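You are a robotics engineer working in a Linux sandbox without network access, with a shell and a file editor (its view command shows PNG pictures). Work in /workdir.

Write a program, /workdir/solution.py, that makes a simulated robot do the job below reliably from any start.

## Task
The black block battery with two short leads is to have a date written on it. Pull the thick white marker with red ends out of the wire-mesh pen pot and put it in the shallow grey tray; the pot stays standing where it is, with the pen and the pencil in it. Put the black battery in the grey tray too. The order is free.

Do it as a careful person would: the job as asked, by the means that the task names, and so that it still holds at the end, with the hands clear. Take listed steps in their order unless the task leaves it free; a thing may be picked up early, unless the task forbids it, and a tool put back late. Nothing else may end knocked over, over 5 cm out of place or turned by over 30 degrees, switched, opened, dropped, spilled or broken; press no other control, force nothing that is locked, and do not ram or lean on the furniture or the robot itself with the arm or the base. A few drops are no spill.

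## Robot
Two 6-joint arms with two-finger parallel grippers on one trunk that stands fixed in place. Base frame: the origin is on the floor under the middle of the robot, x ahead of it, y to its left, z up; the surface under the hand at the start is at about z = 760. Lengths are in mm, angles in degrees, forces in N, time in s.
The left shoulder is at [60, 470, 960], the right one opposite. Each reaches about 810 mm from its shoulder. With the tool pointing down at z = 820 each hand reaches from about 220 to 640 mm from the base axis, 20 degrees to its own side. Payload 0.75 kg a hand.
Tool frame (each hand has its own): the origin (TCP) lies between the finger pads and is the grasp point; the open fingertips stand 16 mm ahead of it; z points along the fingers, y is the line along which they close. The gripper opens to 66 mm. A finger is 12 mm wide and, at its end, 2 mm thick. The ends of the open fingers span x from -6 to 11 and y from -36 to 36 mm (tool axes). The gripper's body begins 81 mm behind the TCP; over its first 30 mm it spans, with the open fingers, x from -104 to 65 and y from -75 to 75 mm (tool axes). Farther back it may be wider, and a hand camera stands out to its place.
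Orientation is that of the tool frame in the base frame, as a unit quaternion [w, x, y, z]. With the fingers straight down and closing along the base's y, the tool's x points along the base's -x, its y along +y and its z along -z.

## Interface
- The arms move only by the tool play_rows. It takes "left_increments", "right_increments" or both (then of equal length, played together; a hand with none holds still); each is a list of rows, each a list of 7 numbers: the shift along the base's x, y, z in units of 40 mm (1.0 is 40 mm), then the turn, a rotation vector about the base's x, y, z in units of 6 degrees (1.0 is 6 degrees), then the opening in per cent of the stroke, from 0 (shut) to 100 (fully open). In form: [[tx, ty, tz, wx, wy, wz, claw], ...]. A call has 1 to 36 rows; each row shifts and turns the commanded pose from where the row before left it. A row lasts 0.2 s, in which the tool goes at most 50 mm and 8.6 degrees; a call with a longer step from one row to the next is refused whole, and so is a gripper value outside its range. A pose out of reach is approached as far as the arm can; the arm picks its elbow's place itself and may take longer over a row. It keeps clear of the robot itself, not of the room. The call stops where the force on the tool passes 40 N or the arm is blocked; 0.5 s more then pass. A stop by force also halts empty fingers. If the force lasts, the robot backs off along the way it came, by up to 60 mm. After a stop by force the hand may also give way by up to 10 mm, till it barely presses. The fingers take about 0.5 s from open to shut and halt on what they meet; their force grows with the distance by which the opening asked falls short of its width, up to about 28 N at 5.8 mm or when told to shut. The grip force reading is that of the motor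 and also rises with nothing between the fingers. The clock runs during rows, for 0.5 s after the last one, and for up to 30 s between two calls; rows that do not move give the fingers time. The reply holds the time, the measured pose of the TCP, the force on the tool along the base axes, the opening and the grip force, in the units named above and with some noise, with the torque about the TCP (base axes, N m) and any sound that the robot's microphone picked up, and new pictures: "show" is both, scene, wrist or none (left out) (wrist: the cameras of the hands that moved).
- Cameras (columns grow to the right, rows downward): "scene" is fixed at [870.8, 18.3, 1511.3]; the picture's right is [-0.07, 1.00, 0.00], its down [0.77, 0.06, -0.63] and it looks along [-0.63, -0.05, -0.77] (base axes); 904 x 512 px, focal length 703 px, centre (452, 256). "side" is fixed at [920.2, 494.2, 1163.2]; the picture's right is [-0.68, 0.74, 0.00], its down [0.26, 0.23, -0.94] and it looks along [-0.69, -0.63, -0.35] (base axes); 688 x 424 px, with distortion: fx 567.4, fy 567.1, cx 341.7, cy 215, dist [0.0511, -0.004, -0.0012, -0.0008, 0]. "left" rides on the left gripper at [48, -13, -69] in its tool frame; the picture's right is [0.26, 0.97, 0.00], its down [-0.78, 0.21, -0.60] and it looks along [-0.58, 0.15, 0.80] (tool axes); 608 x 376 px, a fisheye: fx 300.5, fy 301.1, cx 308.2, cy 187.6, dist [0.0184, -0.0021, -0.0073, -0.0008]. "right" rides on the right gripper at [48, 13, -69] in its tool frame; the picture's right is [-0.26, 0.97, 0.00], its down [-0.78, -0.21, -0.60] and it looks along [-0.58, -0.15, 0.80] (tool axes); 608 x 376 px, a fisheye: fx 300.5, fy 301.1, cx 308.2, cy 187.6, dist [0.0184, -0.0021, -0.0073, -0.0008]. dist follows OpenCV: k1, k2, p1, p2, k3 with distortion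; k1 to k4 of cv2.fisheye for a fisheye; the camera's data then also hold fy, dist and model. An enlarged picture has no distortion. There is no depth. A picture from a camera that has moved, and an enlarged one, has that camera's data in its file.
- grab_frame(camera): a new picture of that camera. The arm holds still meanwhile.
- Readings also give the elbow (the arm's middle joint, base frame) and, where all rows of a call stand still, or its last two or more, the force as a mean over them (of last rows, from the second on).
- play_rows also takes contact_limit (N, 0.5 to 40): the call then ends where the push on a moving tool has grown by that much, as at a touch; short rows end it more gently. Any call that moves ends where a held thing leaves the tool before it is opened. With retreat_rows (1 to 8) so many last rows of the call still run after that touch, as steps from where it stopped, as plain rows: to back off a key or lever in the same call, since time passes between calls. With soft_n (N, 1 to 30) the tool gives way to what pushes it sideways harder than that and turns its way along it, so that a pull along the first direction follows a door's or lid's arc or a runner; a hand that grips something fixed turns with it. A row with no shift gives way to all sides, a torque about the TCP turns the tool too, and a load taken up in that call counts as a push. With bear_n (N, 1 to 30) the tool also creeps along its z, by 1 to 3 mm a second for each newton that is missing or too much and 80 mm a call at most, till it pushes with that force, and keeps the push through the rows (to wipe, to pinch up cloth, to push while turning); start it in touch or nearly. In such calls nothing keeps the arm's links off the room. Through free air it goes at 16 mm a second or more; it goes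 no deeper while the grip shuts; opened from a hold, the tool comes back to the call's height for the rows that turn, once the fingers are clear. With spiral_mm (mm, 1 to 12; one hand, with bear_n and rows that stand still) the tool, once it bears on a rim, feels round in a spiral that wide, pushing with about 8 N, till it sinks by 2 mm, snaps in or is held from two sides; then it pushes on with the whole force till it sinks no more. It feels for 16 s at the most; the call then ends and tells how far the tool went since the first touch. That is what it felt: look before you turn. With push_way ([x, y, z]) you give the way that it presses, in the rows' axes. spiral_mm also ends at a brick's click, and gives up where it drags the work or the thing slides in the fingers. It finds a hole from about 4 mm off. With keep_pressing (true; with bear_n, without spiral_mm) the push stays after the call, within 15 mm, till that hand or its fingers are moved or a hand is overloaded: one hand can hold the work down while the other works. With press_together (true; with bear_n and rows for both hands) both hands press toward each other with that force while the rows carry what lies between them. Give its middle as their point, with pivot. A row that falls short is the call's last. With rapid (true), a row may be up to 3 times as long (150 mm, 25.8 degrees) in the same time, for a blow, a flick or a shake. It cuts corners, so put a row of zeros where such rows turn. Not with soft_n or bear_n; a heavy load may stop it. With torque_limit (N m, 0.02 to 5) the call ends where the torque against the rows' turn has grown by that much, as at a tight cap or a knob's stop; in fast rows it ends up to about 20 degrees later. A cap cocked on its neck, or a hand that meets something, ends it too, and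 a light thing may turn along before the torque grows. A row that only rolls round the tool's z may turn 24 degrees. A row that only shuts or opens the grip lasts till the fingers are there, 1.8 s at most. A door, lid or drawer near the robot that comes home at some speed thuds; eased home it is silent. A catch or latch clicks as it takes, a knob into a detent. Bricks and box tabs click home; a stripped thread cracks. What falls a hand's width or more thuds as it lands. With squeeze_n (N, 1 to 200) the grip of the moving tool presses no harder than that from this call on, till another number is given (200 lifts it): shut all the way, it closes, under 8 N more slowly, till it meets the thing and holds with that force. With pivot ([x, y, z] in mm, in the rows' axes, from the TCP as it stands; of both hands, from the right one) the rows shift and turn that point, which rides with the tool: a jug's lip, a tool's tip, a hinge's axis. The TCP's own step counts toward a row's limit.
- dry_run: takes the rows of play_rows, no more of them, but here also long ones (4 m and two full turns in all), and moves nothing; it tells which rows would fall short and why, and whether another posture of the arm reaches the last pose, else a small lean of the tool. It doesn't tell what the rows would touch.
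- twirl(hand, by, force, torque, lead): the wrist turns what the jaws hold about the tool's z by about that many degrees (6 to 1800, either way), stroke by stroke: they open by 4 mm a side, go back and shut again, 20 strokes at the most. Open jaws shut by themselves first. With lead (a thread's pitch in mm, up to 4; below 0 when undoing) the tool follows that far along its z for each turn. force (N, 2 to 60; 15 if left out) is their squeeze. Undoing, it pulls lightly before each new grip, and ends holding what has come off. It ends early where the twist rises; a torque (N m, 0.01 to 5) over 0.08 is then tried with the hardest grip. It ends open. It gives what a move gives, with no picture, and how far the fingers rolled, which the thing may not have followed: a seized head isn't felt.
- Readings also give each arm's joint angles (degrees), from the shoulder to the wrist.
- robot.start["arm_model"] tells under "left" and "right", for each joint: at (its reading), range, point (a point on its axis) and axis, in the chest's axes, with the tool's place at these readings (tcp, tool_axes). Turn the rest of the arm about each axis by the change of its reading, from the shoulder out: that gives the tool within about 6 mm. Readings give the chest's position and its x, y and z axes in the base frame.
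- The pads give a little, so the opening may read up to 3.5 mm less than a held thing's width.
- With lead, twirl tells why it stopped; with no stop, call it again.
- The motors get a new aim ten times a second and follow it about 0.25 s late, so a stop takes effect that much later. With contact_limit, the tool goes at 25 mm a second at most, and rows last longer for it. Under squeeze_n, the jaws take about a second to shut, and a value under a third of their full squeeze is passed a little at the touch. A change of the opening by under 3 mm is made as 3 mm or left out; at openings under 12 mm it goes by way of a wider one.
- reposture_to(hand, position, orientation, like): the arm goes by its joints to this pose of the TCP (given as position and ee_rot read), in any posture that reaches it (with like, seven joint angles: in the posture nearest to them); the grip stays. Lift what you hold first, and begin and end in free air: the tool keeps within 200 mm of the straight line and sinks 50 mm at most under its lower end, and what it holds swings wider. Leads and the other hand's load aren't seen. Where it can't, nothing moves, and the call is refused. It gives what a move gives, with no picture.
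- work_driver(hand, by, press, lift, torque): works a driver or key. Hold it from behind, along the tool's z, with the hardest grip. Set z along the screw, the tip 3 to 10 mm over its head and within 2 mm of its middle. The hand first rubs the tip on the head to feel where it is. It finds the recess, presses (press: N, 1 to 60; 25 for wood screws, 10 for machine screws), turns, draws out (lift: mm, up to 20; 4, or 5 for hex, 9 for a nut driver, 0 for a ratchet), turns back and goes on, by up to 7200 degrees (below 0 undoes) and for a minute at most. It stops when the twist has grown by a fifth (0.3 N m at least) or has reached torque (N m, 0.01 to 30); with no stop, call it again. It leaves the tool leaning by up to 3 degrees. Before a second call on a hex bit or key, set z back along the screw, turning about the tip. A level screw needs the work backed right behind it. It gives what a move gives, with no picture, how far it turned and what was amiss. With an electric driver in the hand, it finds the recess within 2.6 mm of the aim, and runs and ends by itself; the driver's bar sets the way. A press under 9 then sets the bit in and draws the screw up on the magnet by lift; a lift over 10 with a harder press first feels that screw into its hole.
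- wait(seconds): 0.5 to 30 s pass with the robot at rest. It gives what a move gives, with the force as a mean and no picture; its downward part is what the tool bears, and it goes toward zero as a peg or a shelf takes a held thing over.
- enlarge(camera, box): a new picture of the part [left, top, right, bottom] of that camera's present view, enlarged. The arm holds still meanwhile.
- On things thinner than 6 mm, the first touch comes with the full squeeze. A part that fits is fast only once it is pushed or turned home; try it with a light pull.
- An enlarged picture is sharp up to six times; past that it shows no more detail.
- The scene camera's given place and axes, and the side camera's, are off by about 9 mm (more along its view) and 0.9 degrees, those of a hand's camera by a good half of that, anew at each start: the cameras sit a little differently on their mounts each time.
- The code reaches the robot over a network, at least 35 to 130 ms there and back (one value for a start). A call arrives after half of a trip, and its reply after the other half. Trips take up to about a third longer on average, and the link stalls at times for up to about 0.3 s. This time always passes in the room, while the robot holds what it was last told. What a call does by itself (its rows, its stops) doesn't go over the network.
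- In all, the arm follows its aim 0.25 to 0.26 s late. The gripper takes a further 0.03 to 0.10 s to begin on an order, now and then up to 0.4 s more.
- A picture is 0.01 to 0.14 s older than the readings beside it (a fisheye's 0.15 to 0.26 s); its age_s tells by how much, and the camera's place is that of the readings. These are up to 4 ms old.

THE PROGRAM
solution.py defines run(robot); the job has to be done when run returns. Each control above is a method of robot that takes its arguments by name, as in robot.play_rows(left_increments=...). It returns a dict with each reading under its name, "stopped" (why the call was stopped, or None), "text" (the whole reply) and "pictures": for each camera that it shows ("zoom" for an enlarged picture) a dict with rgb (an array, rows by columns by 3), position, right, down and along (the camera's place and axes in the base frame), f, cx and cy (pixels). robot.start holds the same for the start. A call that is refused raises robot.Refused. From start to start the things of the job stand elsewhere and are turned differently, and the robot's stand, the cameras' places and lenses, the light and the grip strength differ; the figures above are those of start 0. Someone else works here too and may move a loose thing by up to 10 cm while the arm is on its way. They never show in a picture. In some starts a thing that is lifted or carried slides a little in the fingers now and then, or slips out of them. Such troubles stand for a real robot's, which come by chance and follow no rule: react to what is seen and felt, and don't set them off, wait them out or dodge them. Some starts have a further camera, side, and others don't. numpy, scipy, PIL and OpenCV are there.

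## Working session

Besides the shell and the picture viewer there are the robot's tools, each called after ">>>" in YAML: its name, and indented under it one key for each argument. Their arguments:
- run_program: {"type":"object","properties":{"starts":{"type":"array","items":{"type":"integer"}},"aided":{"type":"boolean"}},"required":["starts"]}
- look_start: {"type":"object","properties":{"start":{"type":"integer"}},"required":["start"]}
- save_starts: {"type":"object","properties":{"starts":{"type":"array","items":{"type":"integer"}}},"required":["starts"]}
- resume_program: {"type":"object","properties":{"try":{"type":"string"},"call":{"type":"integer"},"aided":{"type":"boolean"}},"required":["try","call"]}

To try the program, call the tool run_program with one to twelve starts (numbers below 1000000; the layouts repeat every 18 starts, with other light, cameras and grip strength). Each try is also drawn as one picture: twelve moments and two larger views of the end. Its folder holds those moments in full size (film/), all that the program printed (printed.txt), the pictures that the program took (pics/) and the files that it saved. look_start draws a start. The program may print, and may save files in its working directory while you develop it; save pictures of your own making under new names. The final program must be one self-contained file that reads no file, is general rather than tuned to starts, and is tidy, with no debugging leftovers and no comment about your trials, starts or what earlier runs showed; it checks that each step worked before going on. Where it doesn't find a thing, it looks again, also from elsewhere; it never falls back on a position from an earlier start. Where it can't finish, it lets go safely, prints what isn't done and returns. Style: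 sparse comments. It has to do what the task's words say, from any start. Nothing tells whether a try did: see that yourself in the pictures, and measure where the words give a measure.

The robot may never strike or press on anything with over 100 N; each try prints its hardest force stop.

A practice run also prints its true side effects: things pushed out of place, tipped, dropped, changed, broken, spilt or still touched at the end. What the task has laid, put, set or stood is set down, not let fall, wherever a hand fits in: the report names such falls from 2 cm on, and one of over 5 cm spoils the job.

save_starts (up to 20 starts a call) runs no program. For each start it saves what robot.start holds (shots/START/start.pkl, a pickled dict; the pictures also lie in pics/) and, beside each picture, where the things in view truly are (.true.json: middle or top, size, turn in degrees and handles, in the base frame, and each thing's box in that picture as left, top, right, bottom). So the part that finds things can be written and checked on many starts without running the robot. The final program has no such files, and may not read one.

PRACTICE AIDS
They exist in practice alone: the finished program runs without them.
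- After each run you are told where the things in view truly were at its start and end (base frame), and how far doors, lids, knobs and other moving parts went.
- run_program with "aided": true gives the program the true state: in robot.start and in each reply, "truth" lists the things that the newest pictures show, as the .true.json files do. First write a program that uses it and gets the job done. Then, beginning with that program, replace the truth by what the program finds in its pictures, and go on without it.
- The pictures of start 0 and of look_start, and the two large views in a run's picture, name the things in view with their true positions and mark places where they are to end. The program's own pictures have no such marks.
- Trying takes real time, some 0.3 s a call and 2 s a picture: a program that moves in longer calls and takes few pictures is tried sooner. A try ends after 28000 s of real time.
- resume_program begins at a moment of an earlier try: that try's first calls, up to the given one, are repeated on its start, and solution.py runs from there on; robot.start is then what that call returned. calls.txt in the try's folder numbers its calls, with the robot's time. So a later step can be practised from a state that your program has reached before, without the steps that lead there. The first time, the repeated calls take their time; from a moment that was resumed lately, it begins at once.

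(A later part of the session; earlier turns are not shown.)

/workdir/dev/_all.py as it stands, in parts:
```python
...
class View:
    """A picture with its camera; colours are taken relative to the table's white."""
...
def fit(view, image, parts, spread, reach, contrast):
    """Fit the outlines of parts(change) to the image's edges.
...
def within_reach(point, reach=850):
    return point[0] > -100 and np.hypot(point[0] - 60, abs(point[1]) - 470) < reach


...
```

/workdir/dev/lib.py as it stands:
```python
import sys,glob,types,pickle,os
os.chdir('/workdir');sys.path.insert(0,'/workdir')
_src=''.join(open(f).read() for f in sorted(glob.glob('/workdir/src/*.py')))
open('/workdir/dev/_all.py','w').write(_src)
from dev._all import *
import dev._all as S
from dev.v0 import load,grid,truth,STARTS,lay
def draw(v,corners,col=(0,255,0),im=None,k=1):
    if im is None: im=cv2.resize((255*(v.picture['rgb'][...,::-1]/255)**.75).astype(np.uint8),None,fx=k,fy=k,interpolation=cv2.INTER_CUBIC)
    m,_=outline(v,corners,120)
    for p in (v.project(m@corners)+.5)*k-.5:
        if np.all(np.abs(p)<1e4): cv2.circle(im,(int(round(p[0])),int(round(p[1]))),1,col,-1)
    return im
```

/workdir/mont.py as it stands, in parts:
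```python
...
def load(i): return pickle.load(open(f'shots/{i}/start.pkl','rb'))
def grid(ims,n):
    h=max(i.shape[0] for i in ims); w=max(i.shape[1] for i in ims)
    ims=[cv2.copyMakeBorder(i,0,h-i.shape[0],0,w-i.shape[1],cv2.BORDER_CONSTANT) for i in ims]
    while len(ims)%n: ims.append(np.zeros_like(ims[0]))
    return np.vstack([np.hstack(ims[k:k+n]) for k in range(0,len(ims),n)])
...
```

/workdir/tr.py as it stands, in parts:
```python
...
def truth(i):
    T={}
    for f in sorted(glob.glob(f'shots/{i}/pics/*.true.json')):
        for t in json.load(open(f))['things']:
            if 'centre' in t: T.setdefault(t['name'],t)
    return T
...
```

View /workdir/v/a.png

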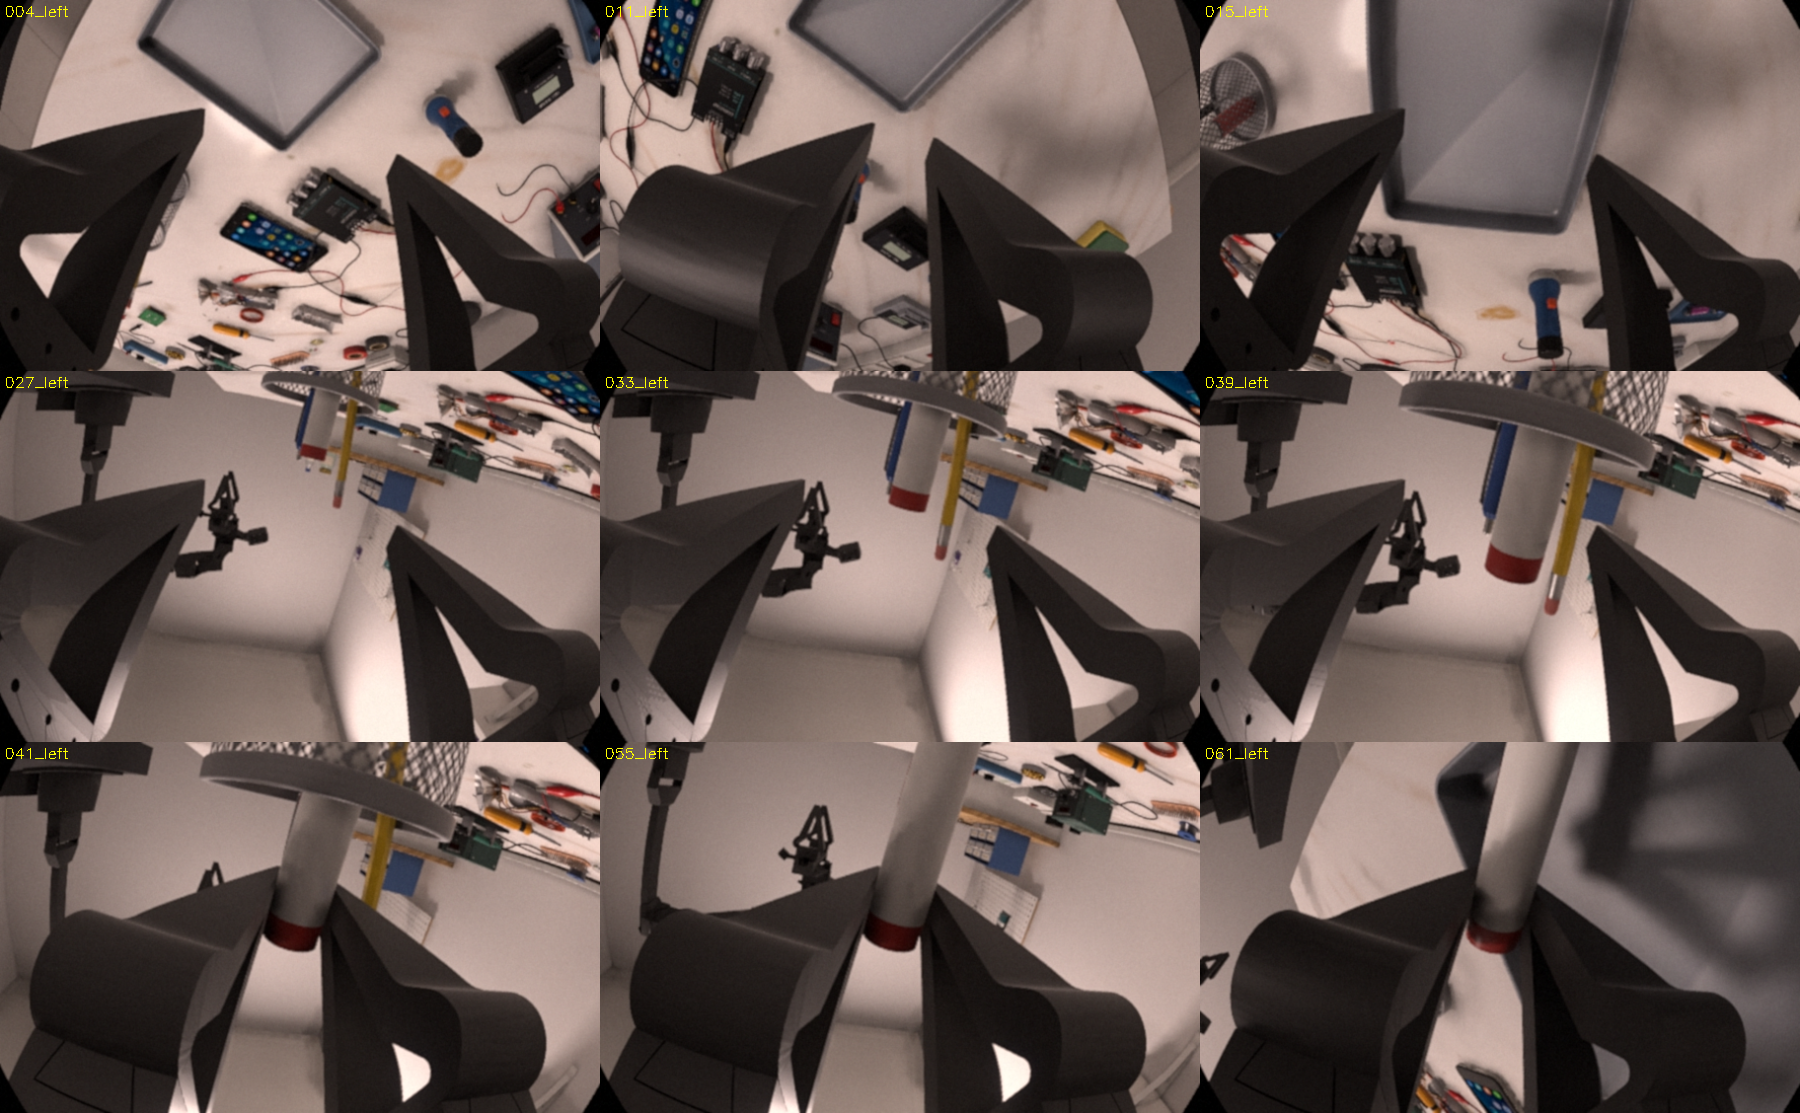

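```bash
cd /workdir; cat > dev/f1.py <<'E'
from lib import *
cv2.setNumThreads(1)
def tool(r,h):
    w,x,y,z=r[h+'_ee_rot'];return np.array(r[h+'_position'],float),Rotation.from_quat([x,y,z,w]).as_matrix()
def finger(q,g,s):
    return np.array([(x*w,s*(g/2+y),z) for z,w,ys in((q[0],q[1],(q[2],q[3])),(-20,q[4],(q[5],q[6]))) for x in(-1,1) for y in ys])+[q[7],0,0]
Q0=np.array([16,6,0,2,21,4,23,0.])
if __name__=='__main__':
    ims=[]
    for i in [0,1,2,3,9,15]:
        s=load(i)
        for h in('left','right'):
            v=View(s['pictures'][h]);p,R=tool(s,h);g=s[h+'_gripper_width']
            f=lambda c:[p+(finger(Q0,g,k)-c)@R.T for k in(-1,1)]
            c,sup=fit(v,v.dark,f,[5,5,5],9,.15);print(i,h,c.round(1),sup.round(2))
            im=None
            for b in f(c): im=draw(v,b,im=im)
            for b in f(0*c): im=draw(v,b,im=im,col=(0,0,255))
            ims.append(im[40:300,60:560])
    cv2.imwrite('v/a.png',grid(ims,4))
E
cd dev; python f1.py
```

```text
0 left [-1.5  2.2  6.4] [0.27 0.25]
0 right [-0.7  2.   2.7] [0.31 0.13]
1 left [-0.2  0.   1.7] [0.32 0.26]
1 right [-1.   0.4  1.5] [0.31 0.15]
2 left [-2.4  2.8  9.9] [0.29 0.24]
2 right [ 1.3 -1.7  0.4] [0.31 0.11]
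3 left [-1.4 -0.   7.4] [0.26 0.28]
3 right [-4.2  2.3  5.1] [0.3  0.21]
9 left [-3.5 -2.   3.8] [0.28 0.16]
9 right [-3.1 -3.8  4.1] [0.28 0.31]
15 left [ 1.7 -0.9  3.7] [0.27 0.22]
15 right [-2.3 -1.7  1.8] [0.3  0.09]
```

View /workdir/v/a.png

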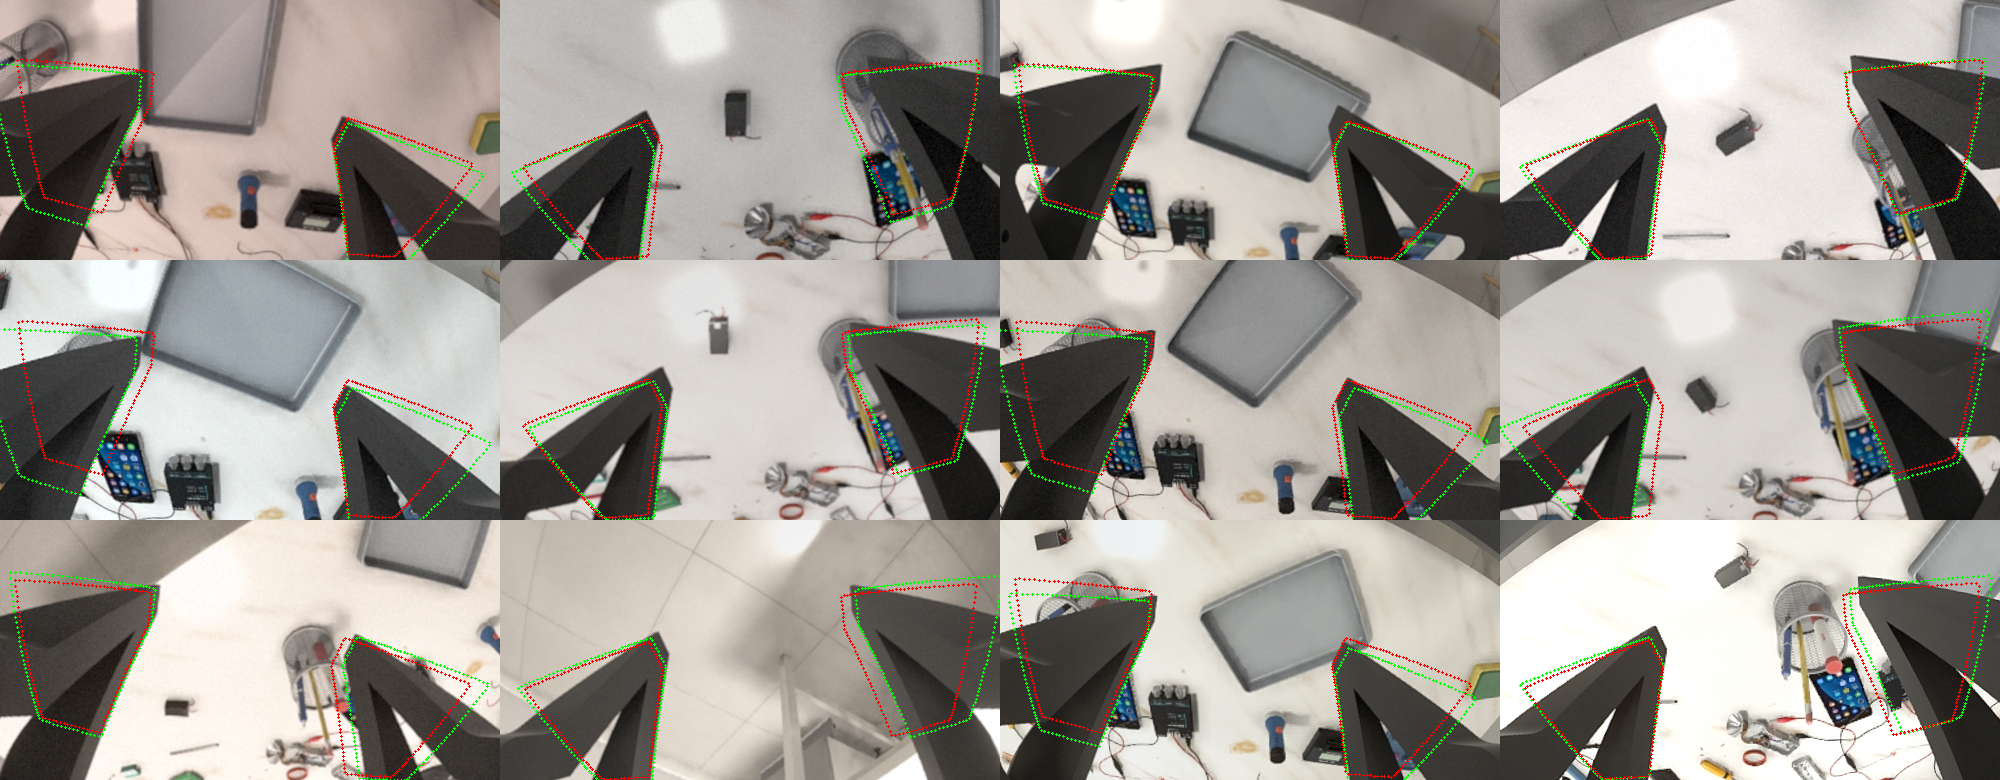

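```bash
cd /workdir; cat > dev/f2.py <<'E'
from lib import *
from f1 import tool
from multiprocessing import Pool
def finger(q,g,s):
    return np.array([(x*w+q[9],s*(g/2+y),z) for w,y,z in((q[1],q[2],q[0]),(q[1],q[3],q[0]),(q[4],q[5],-15),(q[6],q[7],-15)) for x in(-1,1)])
Q=np.array([17,6,0,2,18,2,14,20,0,0.])
SP=np.array([1,1,.7,.7,2,1.5,2,2,.01,.01])
def job(a):
    i,Q,free=a;s=load(i);out=[]
    for h in('left','right'):
        v=View(s['pictures'][h]);p,R=tool(s,h);g=s[h+'_gripper_width']
        f=lambda c:[p+(finger(Q+c[3:],g,k)-c[:3])@R.T for k in(-1,1)]
        c,sup=fit(v,v.dark,f,[4,4,4,*(SP*free)],9,.15);out.append([*c,sup.mean()])
    return out
if __name__=='__main__':
    P=Pool(2)
    for it in range(7):
        r=np.array(P.map(job,[(i,Q,1 if it<6 else 1e-3) for i in STARTS[:60 if it<6 else 999]]));a=r.reshape(-1,14)
        m=np.median(a,0);print(Q.round(2),'\n  shift',np.median(r,0)[:,:3].round(1).tolist(),a[:,:3].std(0).round(1),'sup',np.percentile(a[:,-1],[0,5,50,95]).round(2))
        if it<6: Q=Q+m[3:13];Q[0]-=m[2]*.7;Q[9]-=m[0]*.7
    ims=[]
    idx=np.argsort(r[...,-1].ravel())
    for k in [*idx[:6],*idx[100:106]]:
            s=load(STARTS[k//2]);h=('left','right')[k%2];c=a[k,:3]
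            v=View(s['pictures'][h]);p,R=tool(s,h);g=s[h+'_gripper_width']
            im=None
            for k in(-1,1): im=draw(v,p+(finger(Q,g,k)-c)@R.T,im=im)
            ims.append(im[40:300,60:560])
    cv2.imwrite('v/a.png',grid(ims,4))
E
cd dev; OMP_NUM_THREADS=1 python f2.py
```

```text
[17.  6.  0.  2. 18.  2. 14. 20.  0.  0.] 
  shift [[-2.8, 0.2, 1.8], [-1.9, 0.1, 0.0]] [3.2 2.8 2.5] sup [0.18 0.34 0.56 0.66]
[16.59  5.32  0.22  2.02 16.27  3.03 11.14 19.05  0.    1.6 ] 
  shift [[-1.3, 0.2, 0.5], [-0.4, -0.4, -1.1]] [3.4 2.7 2.9] sup [0.22 0.44 0.58 0.66]
[16.68  5.04  0.31  2.04 15.33  2.98 10.57 18.75  0.    2.12] 
  shift [[-0.9, 0.1, 0.4], [0.0, -0.6, -1.2]] [3.4 2.7 3.1] sup [0.2  0.45 0.59 0.66]
[16.89  4.96  0.31  2.05 15.13  2.86 10.46 18.61  0.    2.49] 
  shift [[-0.5, 0.2, 0.5], [0.4, -0.6, -1.0]] [3.4 2.7 3.1] sup [0.19 0.48 0.59 0.66]
[16.76  4.92  0.3   2.07 15.05  2.79 10.51 18.49  0.    2.62] 
  shift [[-0.4, 0.0, 0.4], [0.4, -0.6, -1.1]] [3.4 2.7 3.2] sup [0.2  0.48 0.59 0.66]
[16.78  4.91  0.28  2.08 15.01  2.75 10.5  18.36  0.    2.61] 
  shift [[-0.4, 0.2, 0.5], [0.4, -0.6, -1.0]] [3.4 2.7 3.1] sup [0.2  0.47 0.59 0.66]
[16.76  4.89  0.26  2.09 15.    2.71 10.52 18.23  0.    2.67] 
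  shift [[-1.0, 0.1, 0.9], [-1.0, -0.5, 0.1]] [4.1 2.8 4.1] sup [0.09 0.42 0.59 0.66]
```

View /workdir/v/a.png

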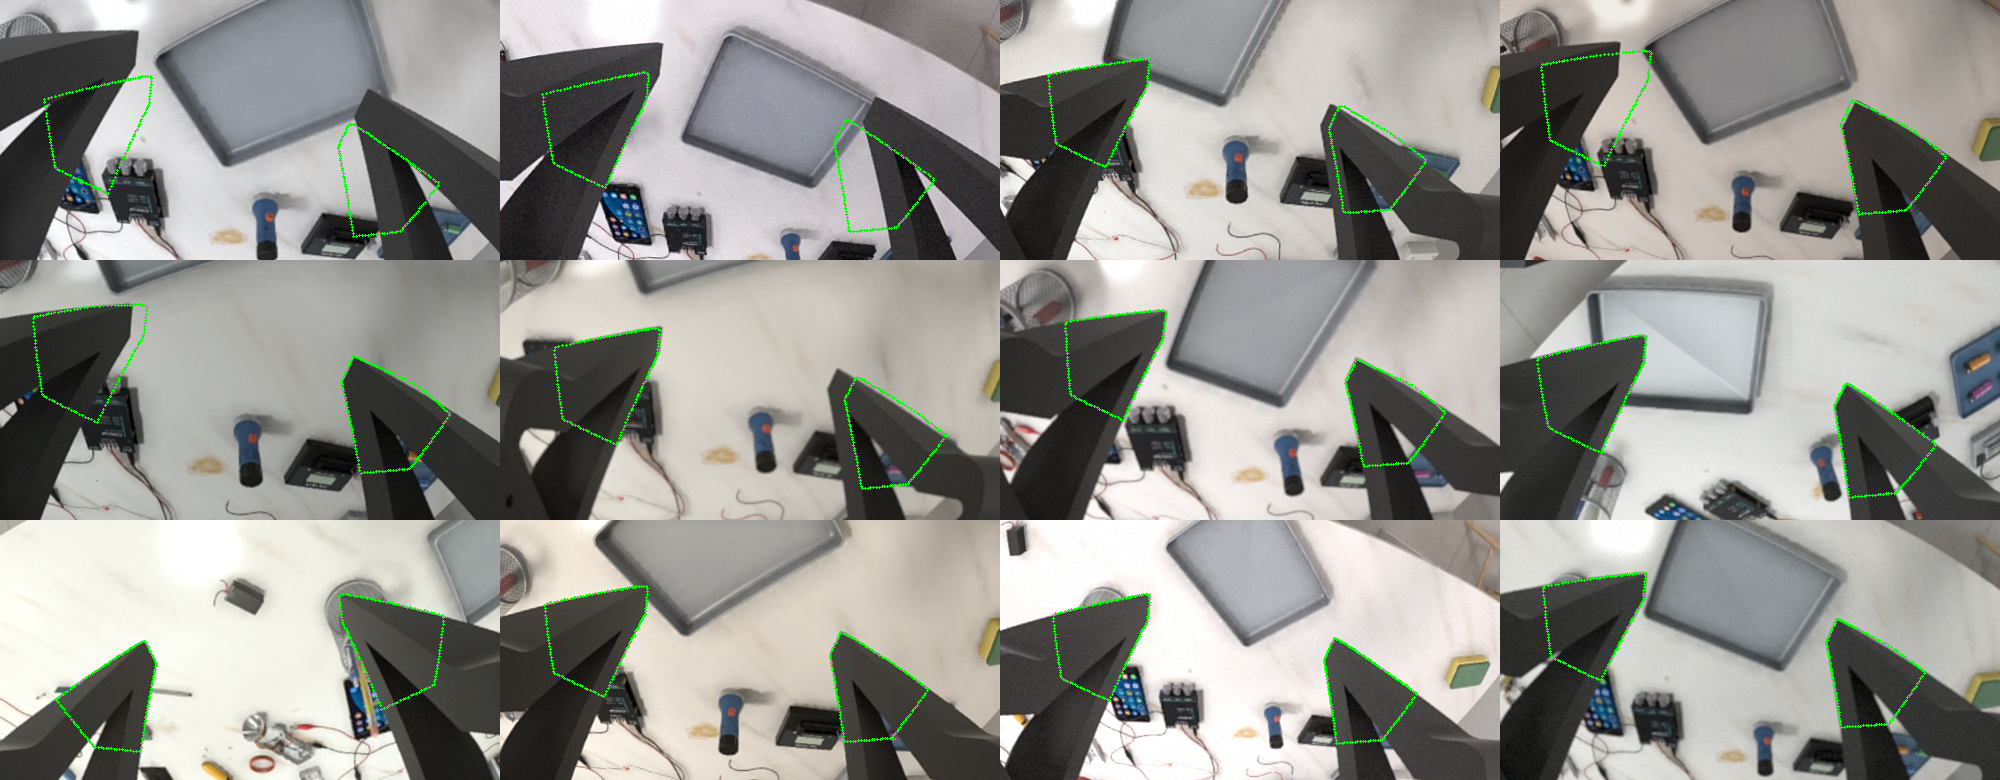

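```bash
cd /workdir; cat > dev/k1.py <<'E'
from lib import *
from f1 import tool
N={}
for i in STARTS:
    for n,t in truth(i).items():
        if 'size' in t and i%18!=9: N.setdefault(n,[]).append([*t['centre'],t['foot_top_z'][1],*t['size']])
for n,a in sorted(N.items(),key=lambda k:np.min(np.array(k[1])[:,0])):
    a=np.array(a)
    if within_reach(a[a[:,0].argmin(),:3],800): print(n,len(a),a[:,:2].min(0),a[:,:2].max(0),'top',a[:,3].max(),a[0,4:])
J=[];E=[]
for i in STARTS:
    s=load(i)
    for h,sg in(('left',1),('right',-1)):
        p,R=tool(s,h);w=p-199.7*R[:,2]-[60,470*sg,960];d=np.linalg.norm(w);a,b=305.8,300.1
        rise=np.arcsin(w[2]/d);up=rise+np.arccos((a*a+d*d-b*b)/(2*a*d));lo=rise-np.arccos((b*b+d*d-a*a)/(2*b*d));az=np.arctan2(w[1],w[0])
        F=Rotation.from_euler('ZY',[az,np.pi/2-lo]).as_matrix();L=F.T@R
        m=np.degrees([az,up,up-lo,np.arctan2(L[1,2],L[0,2]),np.arccos(L[2,2]),np.arctan2(L[2,1],-L[2,0])]);j=np.array(s[h+'_joint angles'])[[0,1,3,4,5,6]]
        J.append([*j,p[2]]);E.append([m[0]+sg*j[0],m[1]+j[1],m[2]-j[2],abs(m[3])-abs(j[3]),m[4]-j[4],abs(m[5])-abs(j[5])])
print(np.min(J,0),np.max(J,0));print(np.min(E,0).round(1),np.max(E,0).round(1))
E
cd dev; python k1.py
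```

```text
parts tray 107 [326.  86.] [451. 217.] top 785.0 [200. 150.  25.]
torch battery 107 [ 329. -218.] [ 502. -124.] top 780.0 [58. 41. 20.]
pen 107 [ 419. -128.] [519.  22.] top 906.0 [142.  12.  10.]
pen pot 107 [ 420. -100.] [520.  50.] top 858.0 [80. 80. 98.]
marker pen 107 [422. -84.] [522.  67.] top 899.0 [135.  20.  18.]
pencil 107 [ 448. -116.] [548.  34.] top 935.0 [172.   8.   8.]
stylus 51 [ 520. -401.] [ 620. -251.] top 767.0 [111.   8.   7.]
block battery 2 [ 555. -579.] [ 605. -479.] top 777.0 [48. 26. 17.]
torch tail cap 97 [570. 220.] [670. 370.] top 852.0 [25. 25. 16.]
pocket torch 84 [570. 220.] [670. 370.] top 836.0 [35. 35. 76.]
phone 50 [601. -64.] [701.  87.] top 769.0 [ 77. 153.   9.]
amplifier 64 [607.  45.] [707. 195.] top 780.0 [69. 20. 92.]
cell tester 8 [610. 355.] [660. 505.] top 793.0 [100.  84.  33.]
torch reflector 53 [ 611. -257.] [ 711. -107.] top 802.0 [46. 45. 23.]
red clip 10 [ 629. -179.] [729. -79.] top 771.0 [12.  7. 48.]
amplifier power plug 20 [663.  81.] [713. 231.] top 775.0 [11. 11. 32.]
torch switch board 1 [ 670. -212.] [ 670. -212.] top 785.0 [34. 38. 24.]
[-7.150e+01 -2.730e+01  9.600e+00 -1.000e-01  7.700e+01 -7.150e+01
  9.502e+02] [6.6900e+01 6.1300e+01 1.1280e+02 2.0000e-01 1.1060e+02 6.6700e+01
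 1.0912e+03]
[-0.1  nan  nan  nan  nan  nan] [0.1 nan nan nan nan nan]/workdir/dev/k1.py:15: RuntimeWarning: invalid value encountered in arccos
  rise=np.arcsin(w[2]/d);up=rise+np.arccos((a*a+d*d-b*b)/(2*a*d));lo=rise-np.arccos((b*b+d*d-a*a)/(2*b*d));az=np.arctan2(w[1],w[0])
```

```bash
cd /workdir/dev; cat >> k1.py <<'E'
E=np.array(E);J=np.array(J);print(np.nanmin(E,0).round(1),np.nanmax(E,0).round(1))
for k in np.where(np.isnan(E).any(1)|(J[:,2]<50)|(J[:,0]<0))[0]:
    s=load(STARTS[k//2]);h=('left','right')[k%2];m=s['arm_model'][h];P=np.array(m['point'])
    print(STARTS[k//2],h,s[h+'_position'],J[k,:6],E[k].round(1),np.linalg.norm(P[3]-P[1]).round(1),np.linalg.norm(P[5]-P[3]).round(1),np.linalg.norm(P[5]-m['tcp']).round(1))
E
python k1.py 2>/dev/null | tail -n +20 | cut -c1-200 | head -40
```

```text
 1.0912e+03]
[-0.1  nan  nan  nan  nan  nan] [0.1 nan nan nan nan nan]
[ -0.1  78.7 -11.4  -0.1  -0.2  -0.1] [  0.1  79.  -11.    0.2   0.1   0.2]
9 left [334.5, 499.9, 1072.6] [-6.10e+00 -1.54e+01  1.04e+02 -1.00e-01  9.19e+01 -6.10e+00] [  0.1  78.9 -11.1  -0.1  -0.2  -0. ] 305.8 300.0 199.7
9 right [288.5, 20.9, 958.1] [65.  41.9 45.3  0.  93.6 64.9] [  0.1  78.8 -11.1   0.1  -0.1   0.1] 305.9 300.0 199.7
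26 right [330.7, -714.6, 1067.3] [-42.1   2.5  85.7  -0.1  94.  -42. ] [  0.   78.8 -11.2  -0.   -0.   -0. ] 305.9 300.1 199.7
27 left [174.3, 811.1, 1013.3] [-71.5   1.2  97.6   0.   81.9 -71.4] [ -0.   78.9 -11.2   0.   -0.1  -0.1] 305.8 300.0 199.7
27 right [288.4, 21.7, 958.0] [65.1 42.1 45.   0.  93.8 64.9] [ -0.   78.7 -11.3   0.    0.    0.1] 305.9 300.0 199.8
45 left [174.5, 811.3, 1018.7] [-71.5   1.   96.8  -0.1  82.9 -71.4] [ -0.1  78.8 -11.3  -0.1  -0.    0. ] 305.8 300.0 199.7
45 right [353.4, -0.4, 957.8] [58.  46.5 37.   0.  97.4 57.8] [  0.   78.9 -11.    0.1  -0.2  -0. ] 305.8 300.0 199.7
63 right [283.6, 54.6, 950.2] [ 66.9  61.3   9.6   0.  110.6  66.7] [ 0. nan nan nan nan nan] 305.9 300.0 199.7
64 right [349.3, -689.8, 1027.4] [-37.2   2.5  93.3   0.   86.4 -37.2] [ -0.   78.8 -11.2   0.   -0.    0. ] 305.8 300.0 199.7
99 left [368.3, 473.6, 1029.4] [-6.000e-01 -9.000e+00  1.061e+02 -1.000e-01  8.330e+01 -5.000e-01] [ -0.   78.8 -11.3   0.    0.1  -0. ] 305.8 300.1 199.7
99 right [287.6, 28.6, 978.5] [ 65.4  45.3  35.2   0.  100.4  65.3] [  0.1  78.7 -11.3   0.   -0.    0.1] 305.8 300.0 199.8
117 left [331.7, 472.8, 1029.3] [-5.000e-01 -1.590e+01  1.128e+02 -1.000e-01  8.350e+01 -6.000e-01] [  0.   78.8 -11.3   0.   -0.   -0.1] 305.8 300.0 199.7
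117 right [287.6, 33.0, 988.6] [ 65.7  48.6  27.    0.  105.2  65.5] [ -0.   78.7 -11.3   0.    0.1   0. ] 305.9 300.0 199.7
135 left [174.0, 809.7, 990.6] [-71.5   1.9 101.2   0.   77.9 -71.4] [ -0.1  78.8 -11.3   0.    0.1  -0.1] 305.9 299.9 199.7
135 right [286.2, 43.4, 957.7] [ 66.2  49.7  30.8   0.  100.2  66.2] [  0.   78.7 -11.3   0.1  -0.    0. ] 305.9 300.0 199.7
153 right [353.5, 9.4, 957.6] [ 58.5  50.8  28.9   0.  101.3  58.4] [  0.   78.8 -11.3   0.   -0.    0. ] 305.9 300.0 199.8
171 left [174.1, 810.8, 999.9] [-71.5   1.5  99.8   0.   79.3 -71.5] [ -0.   78.8 -11.2   0.    0.   -0. ] 305.8 300.0 199.8
171 right [288.0, 24.7, 958.0] [65.3 43.1 43.2  0.  94.6 65.1] [ -0.   78.8 -11.1   0.   -0.1   0. ] 305.9 300.0 199.7
189 right [353.3, 7.1, 957.4] [ 58.4  49.5  31.3   0.  100.1  58.2] [  0.   78.7 -11.4   0.    0.   -0. ] 305.8 300.0 199.7
```

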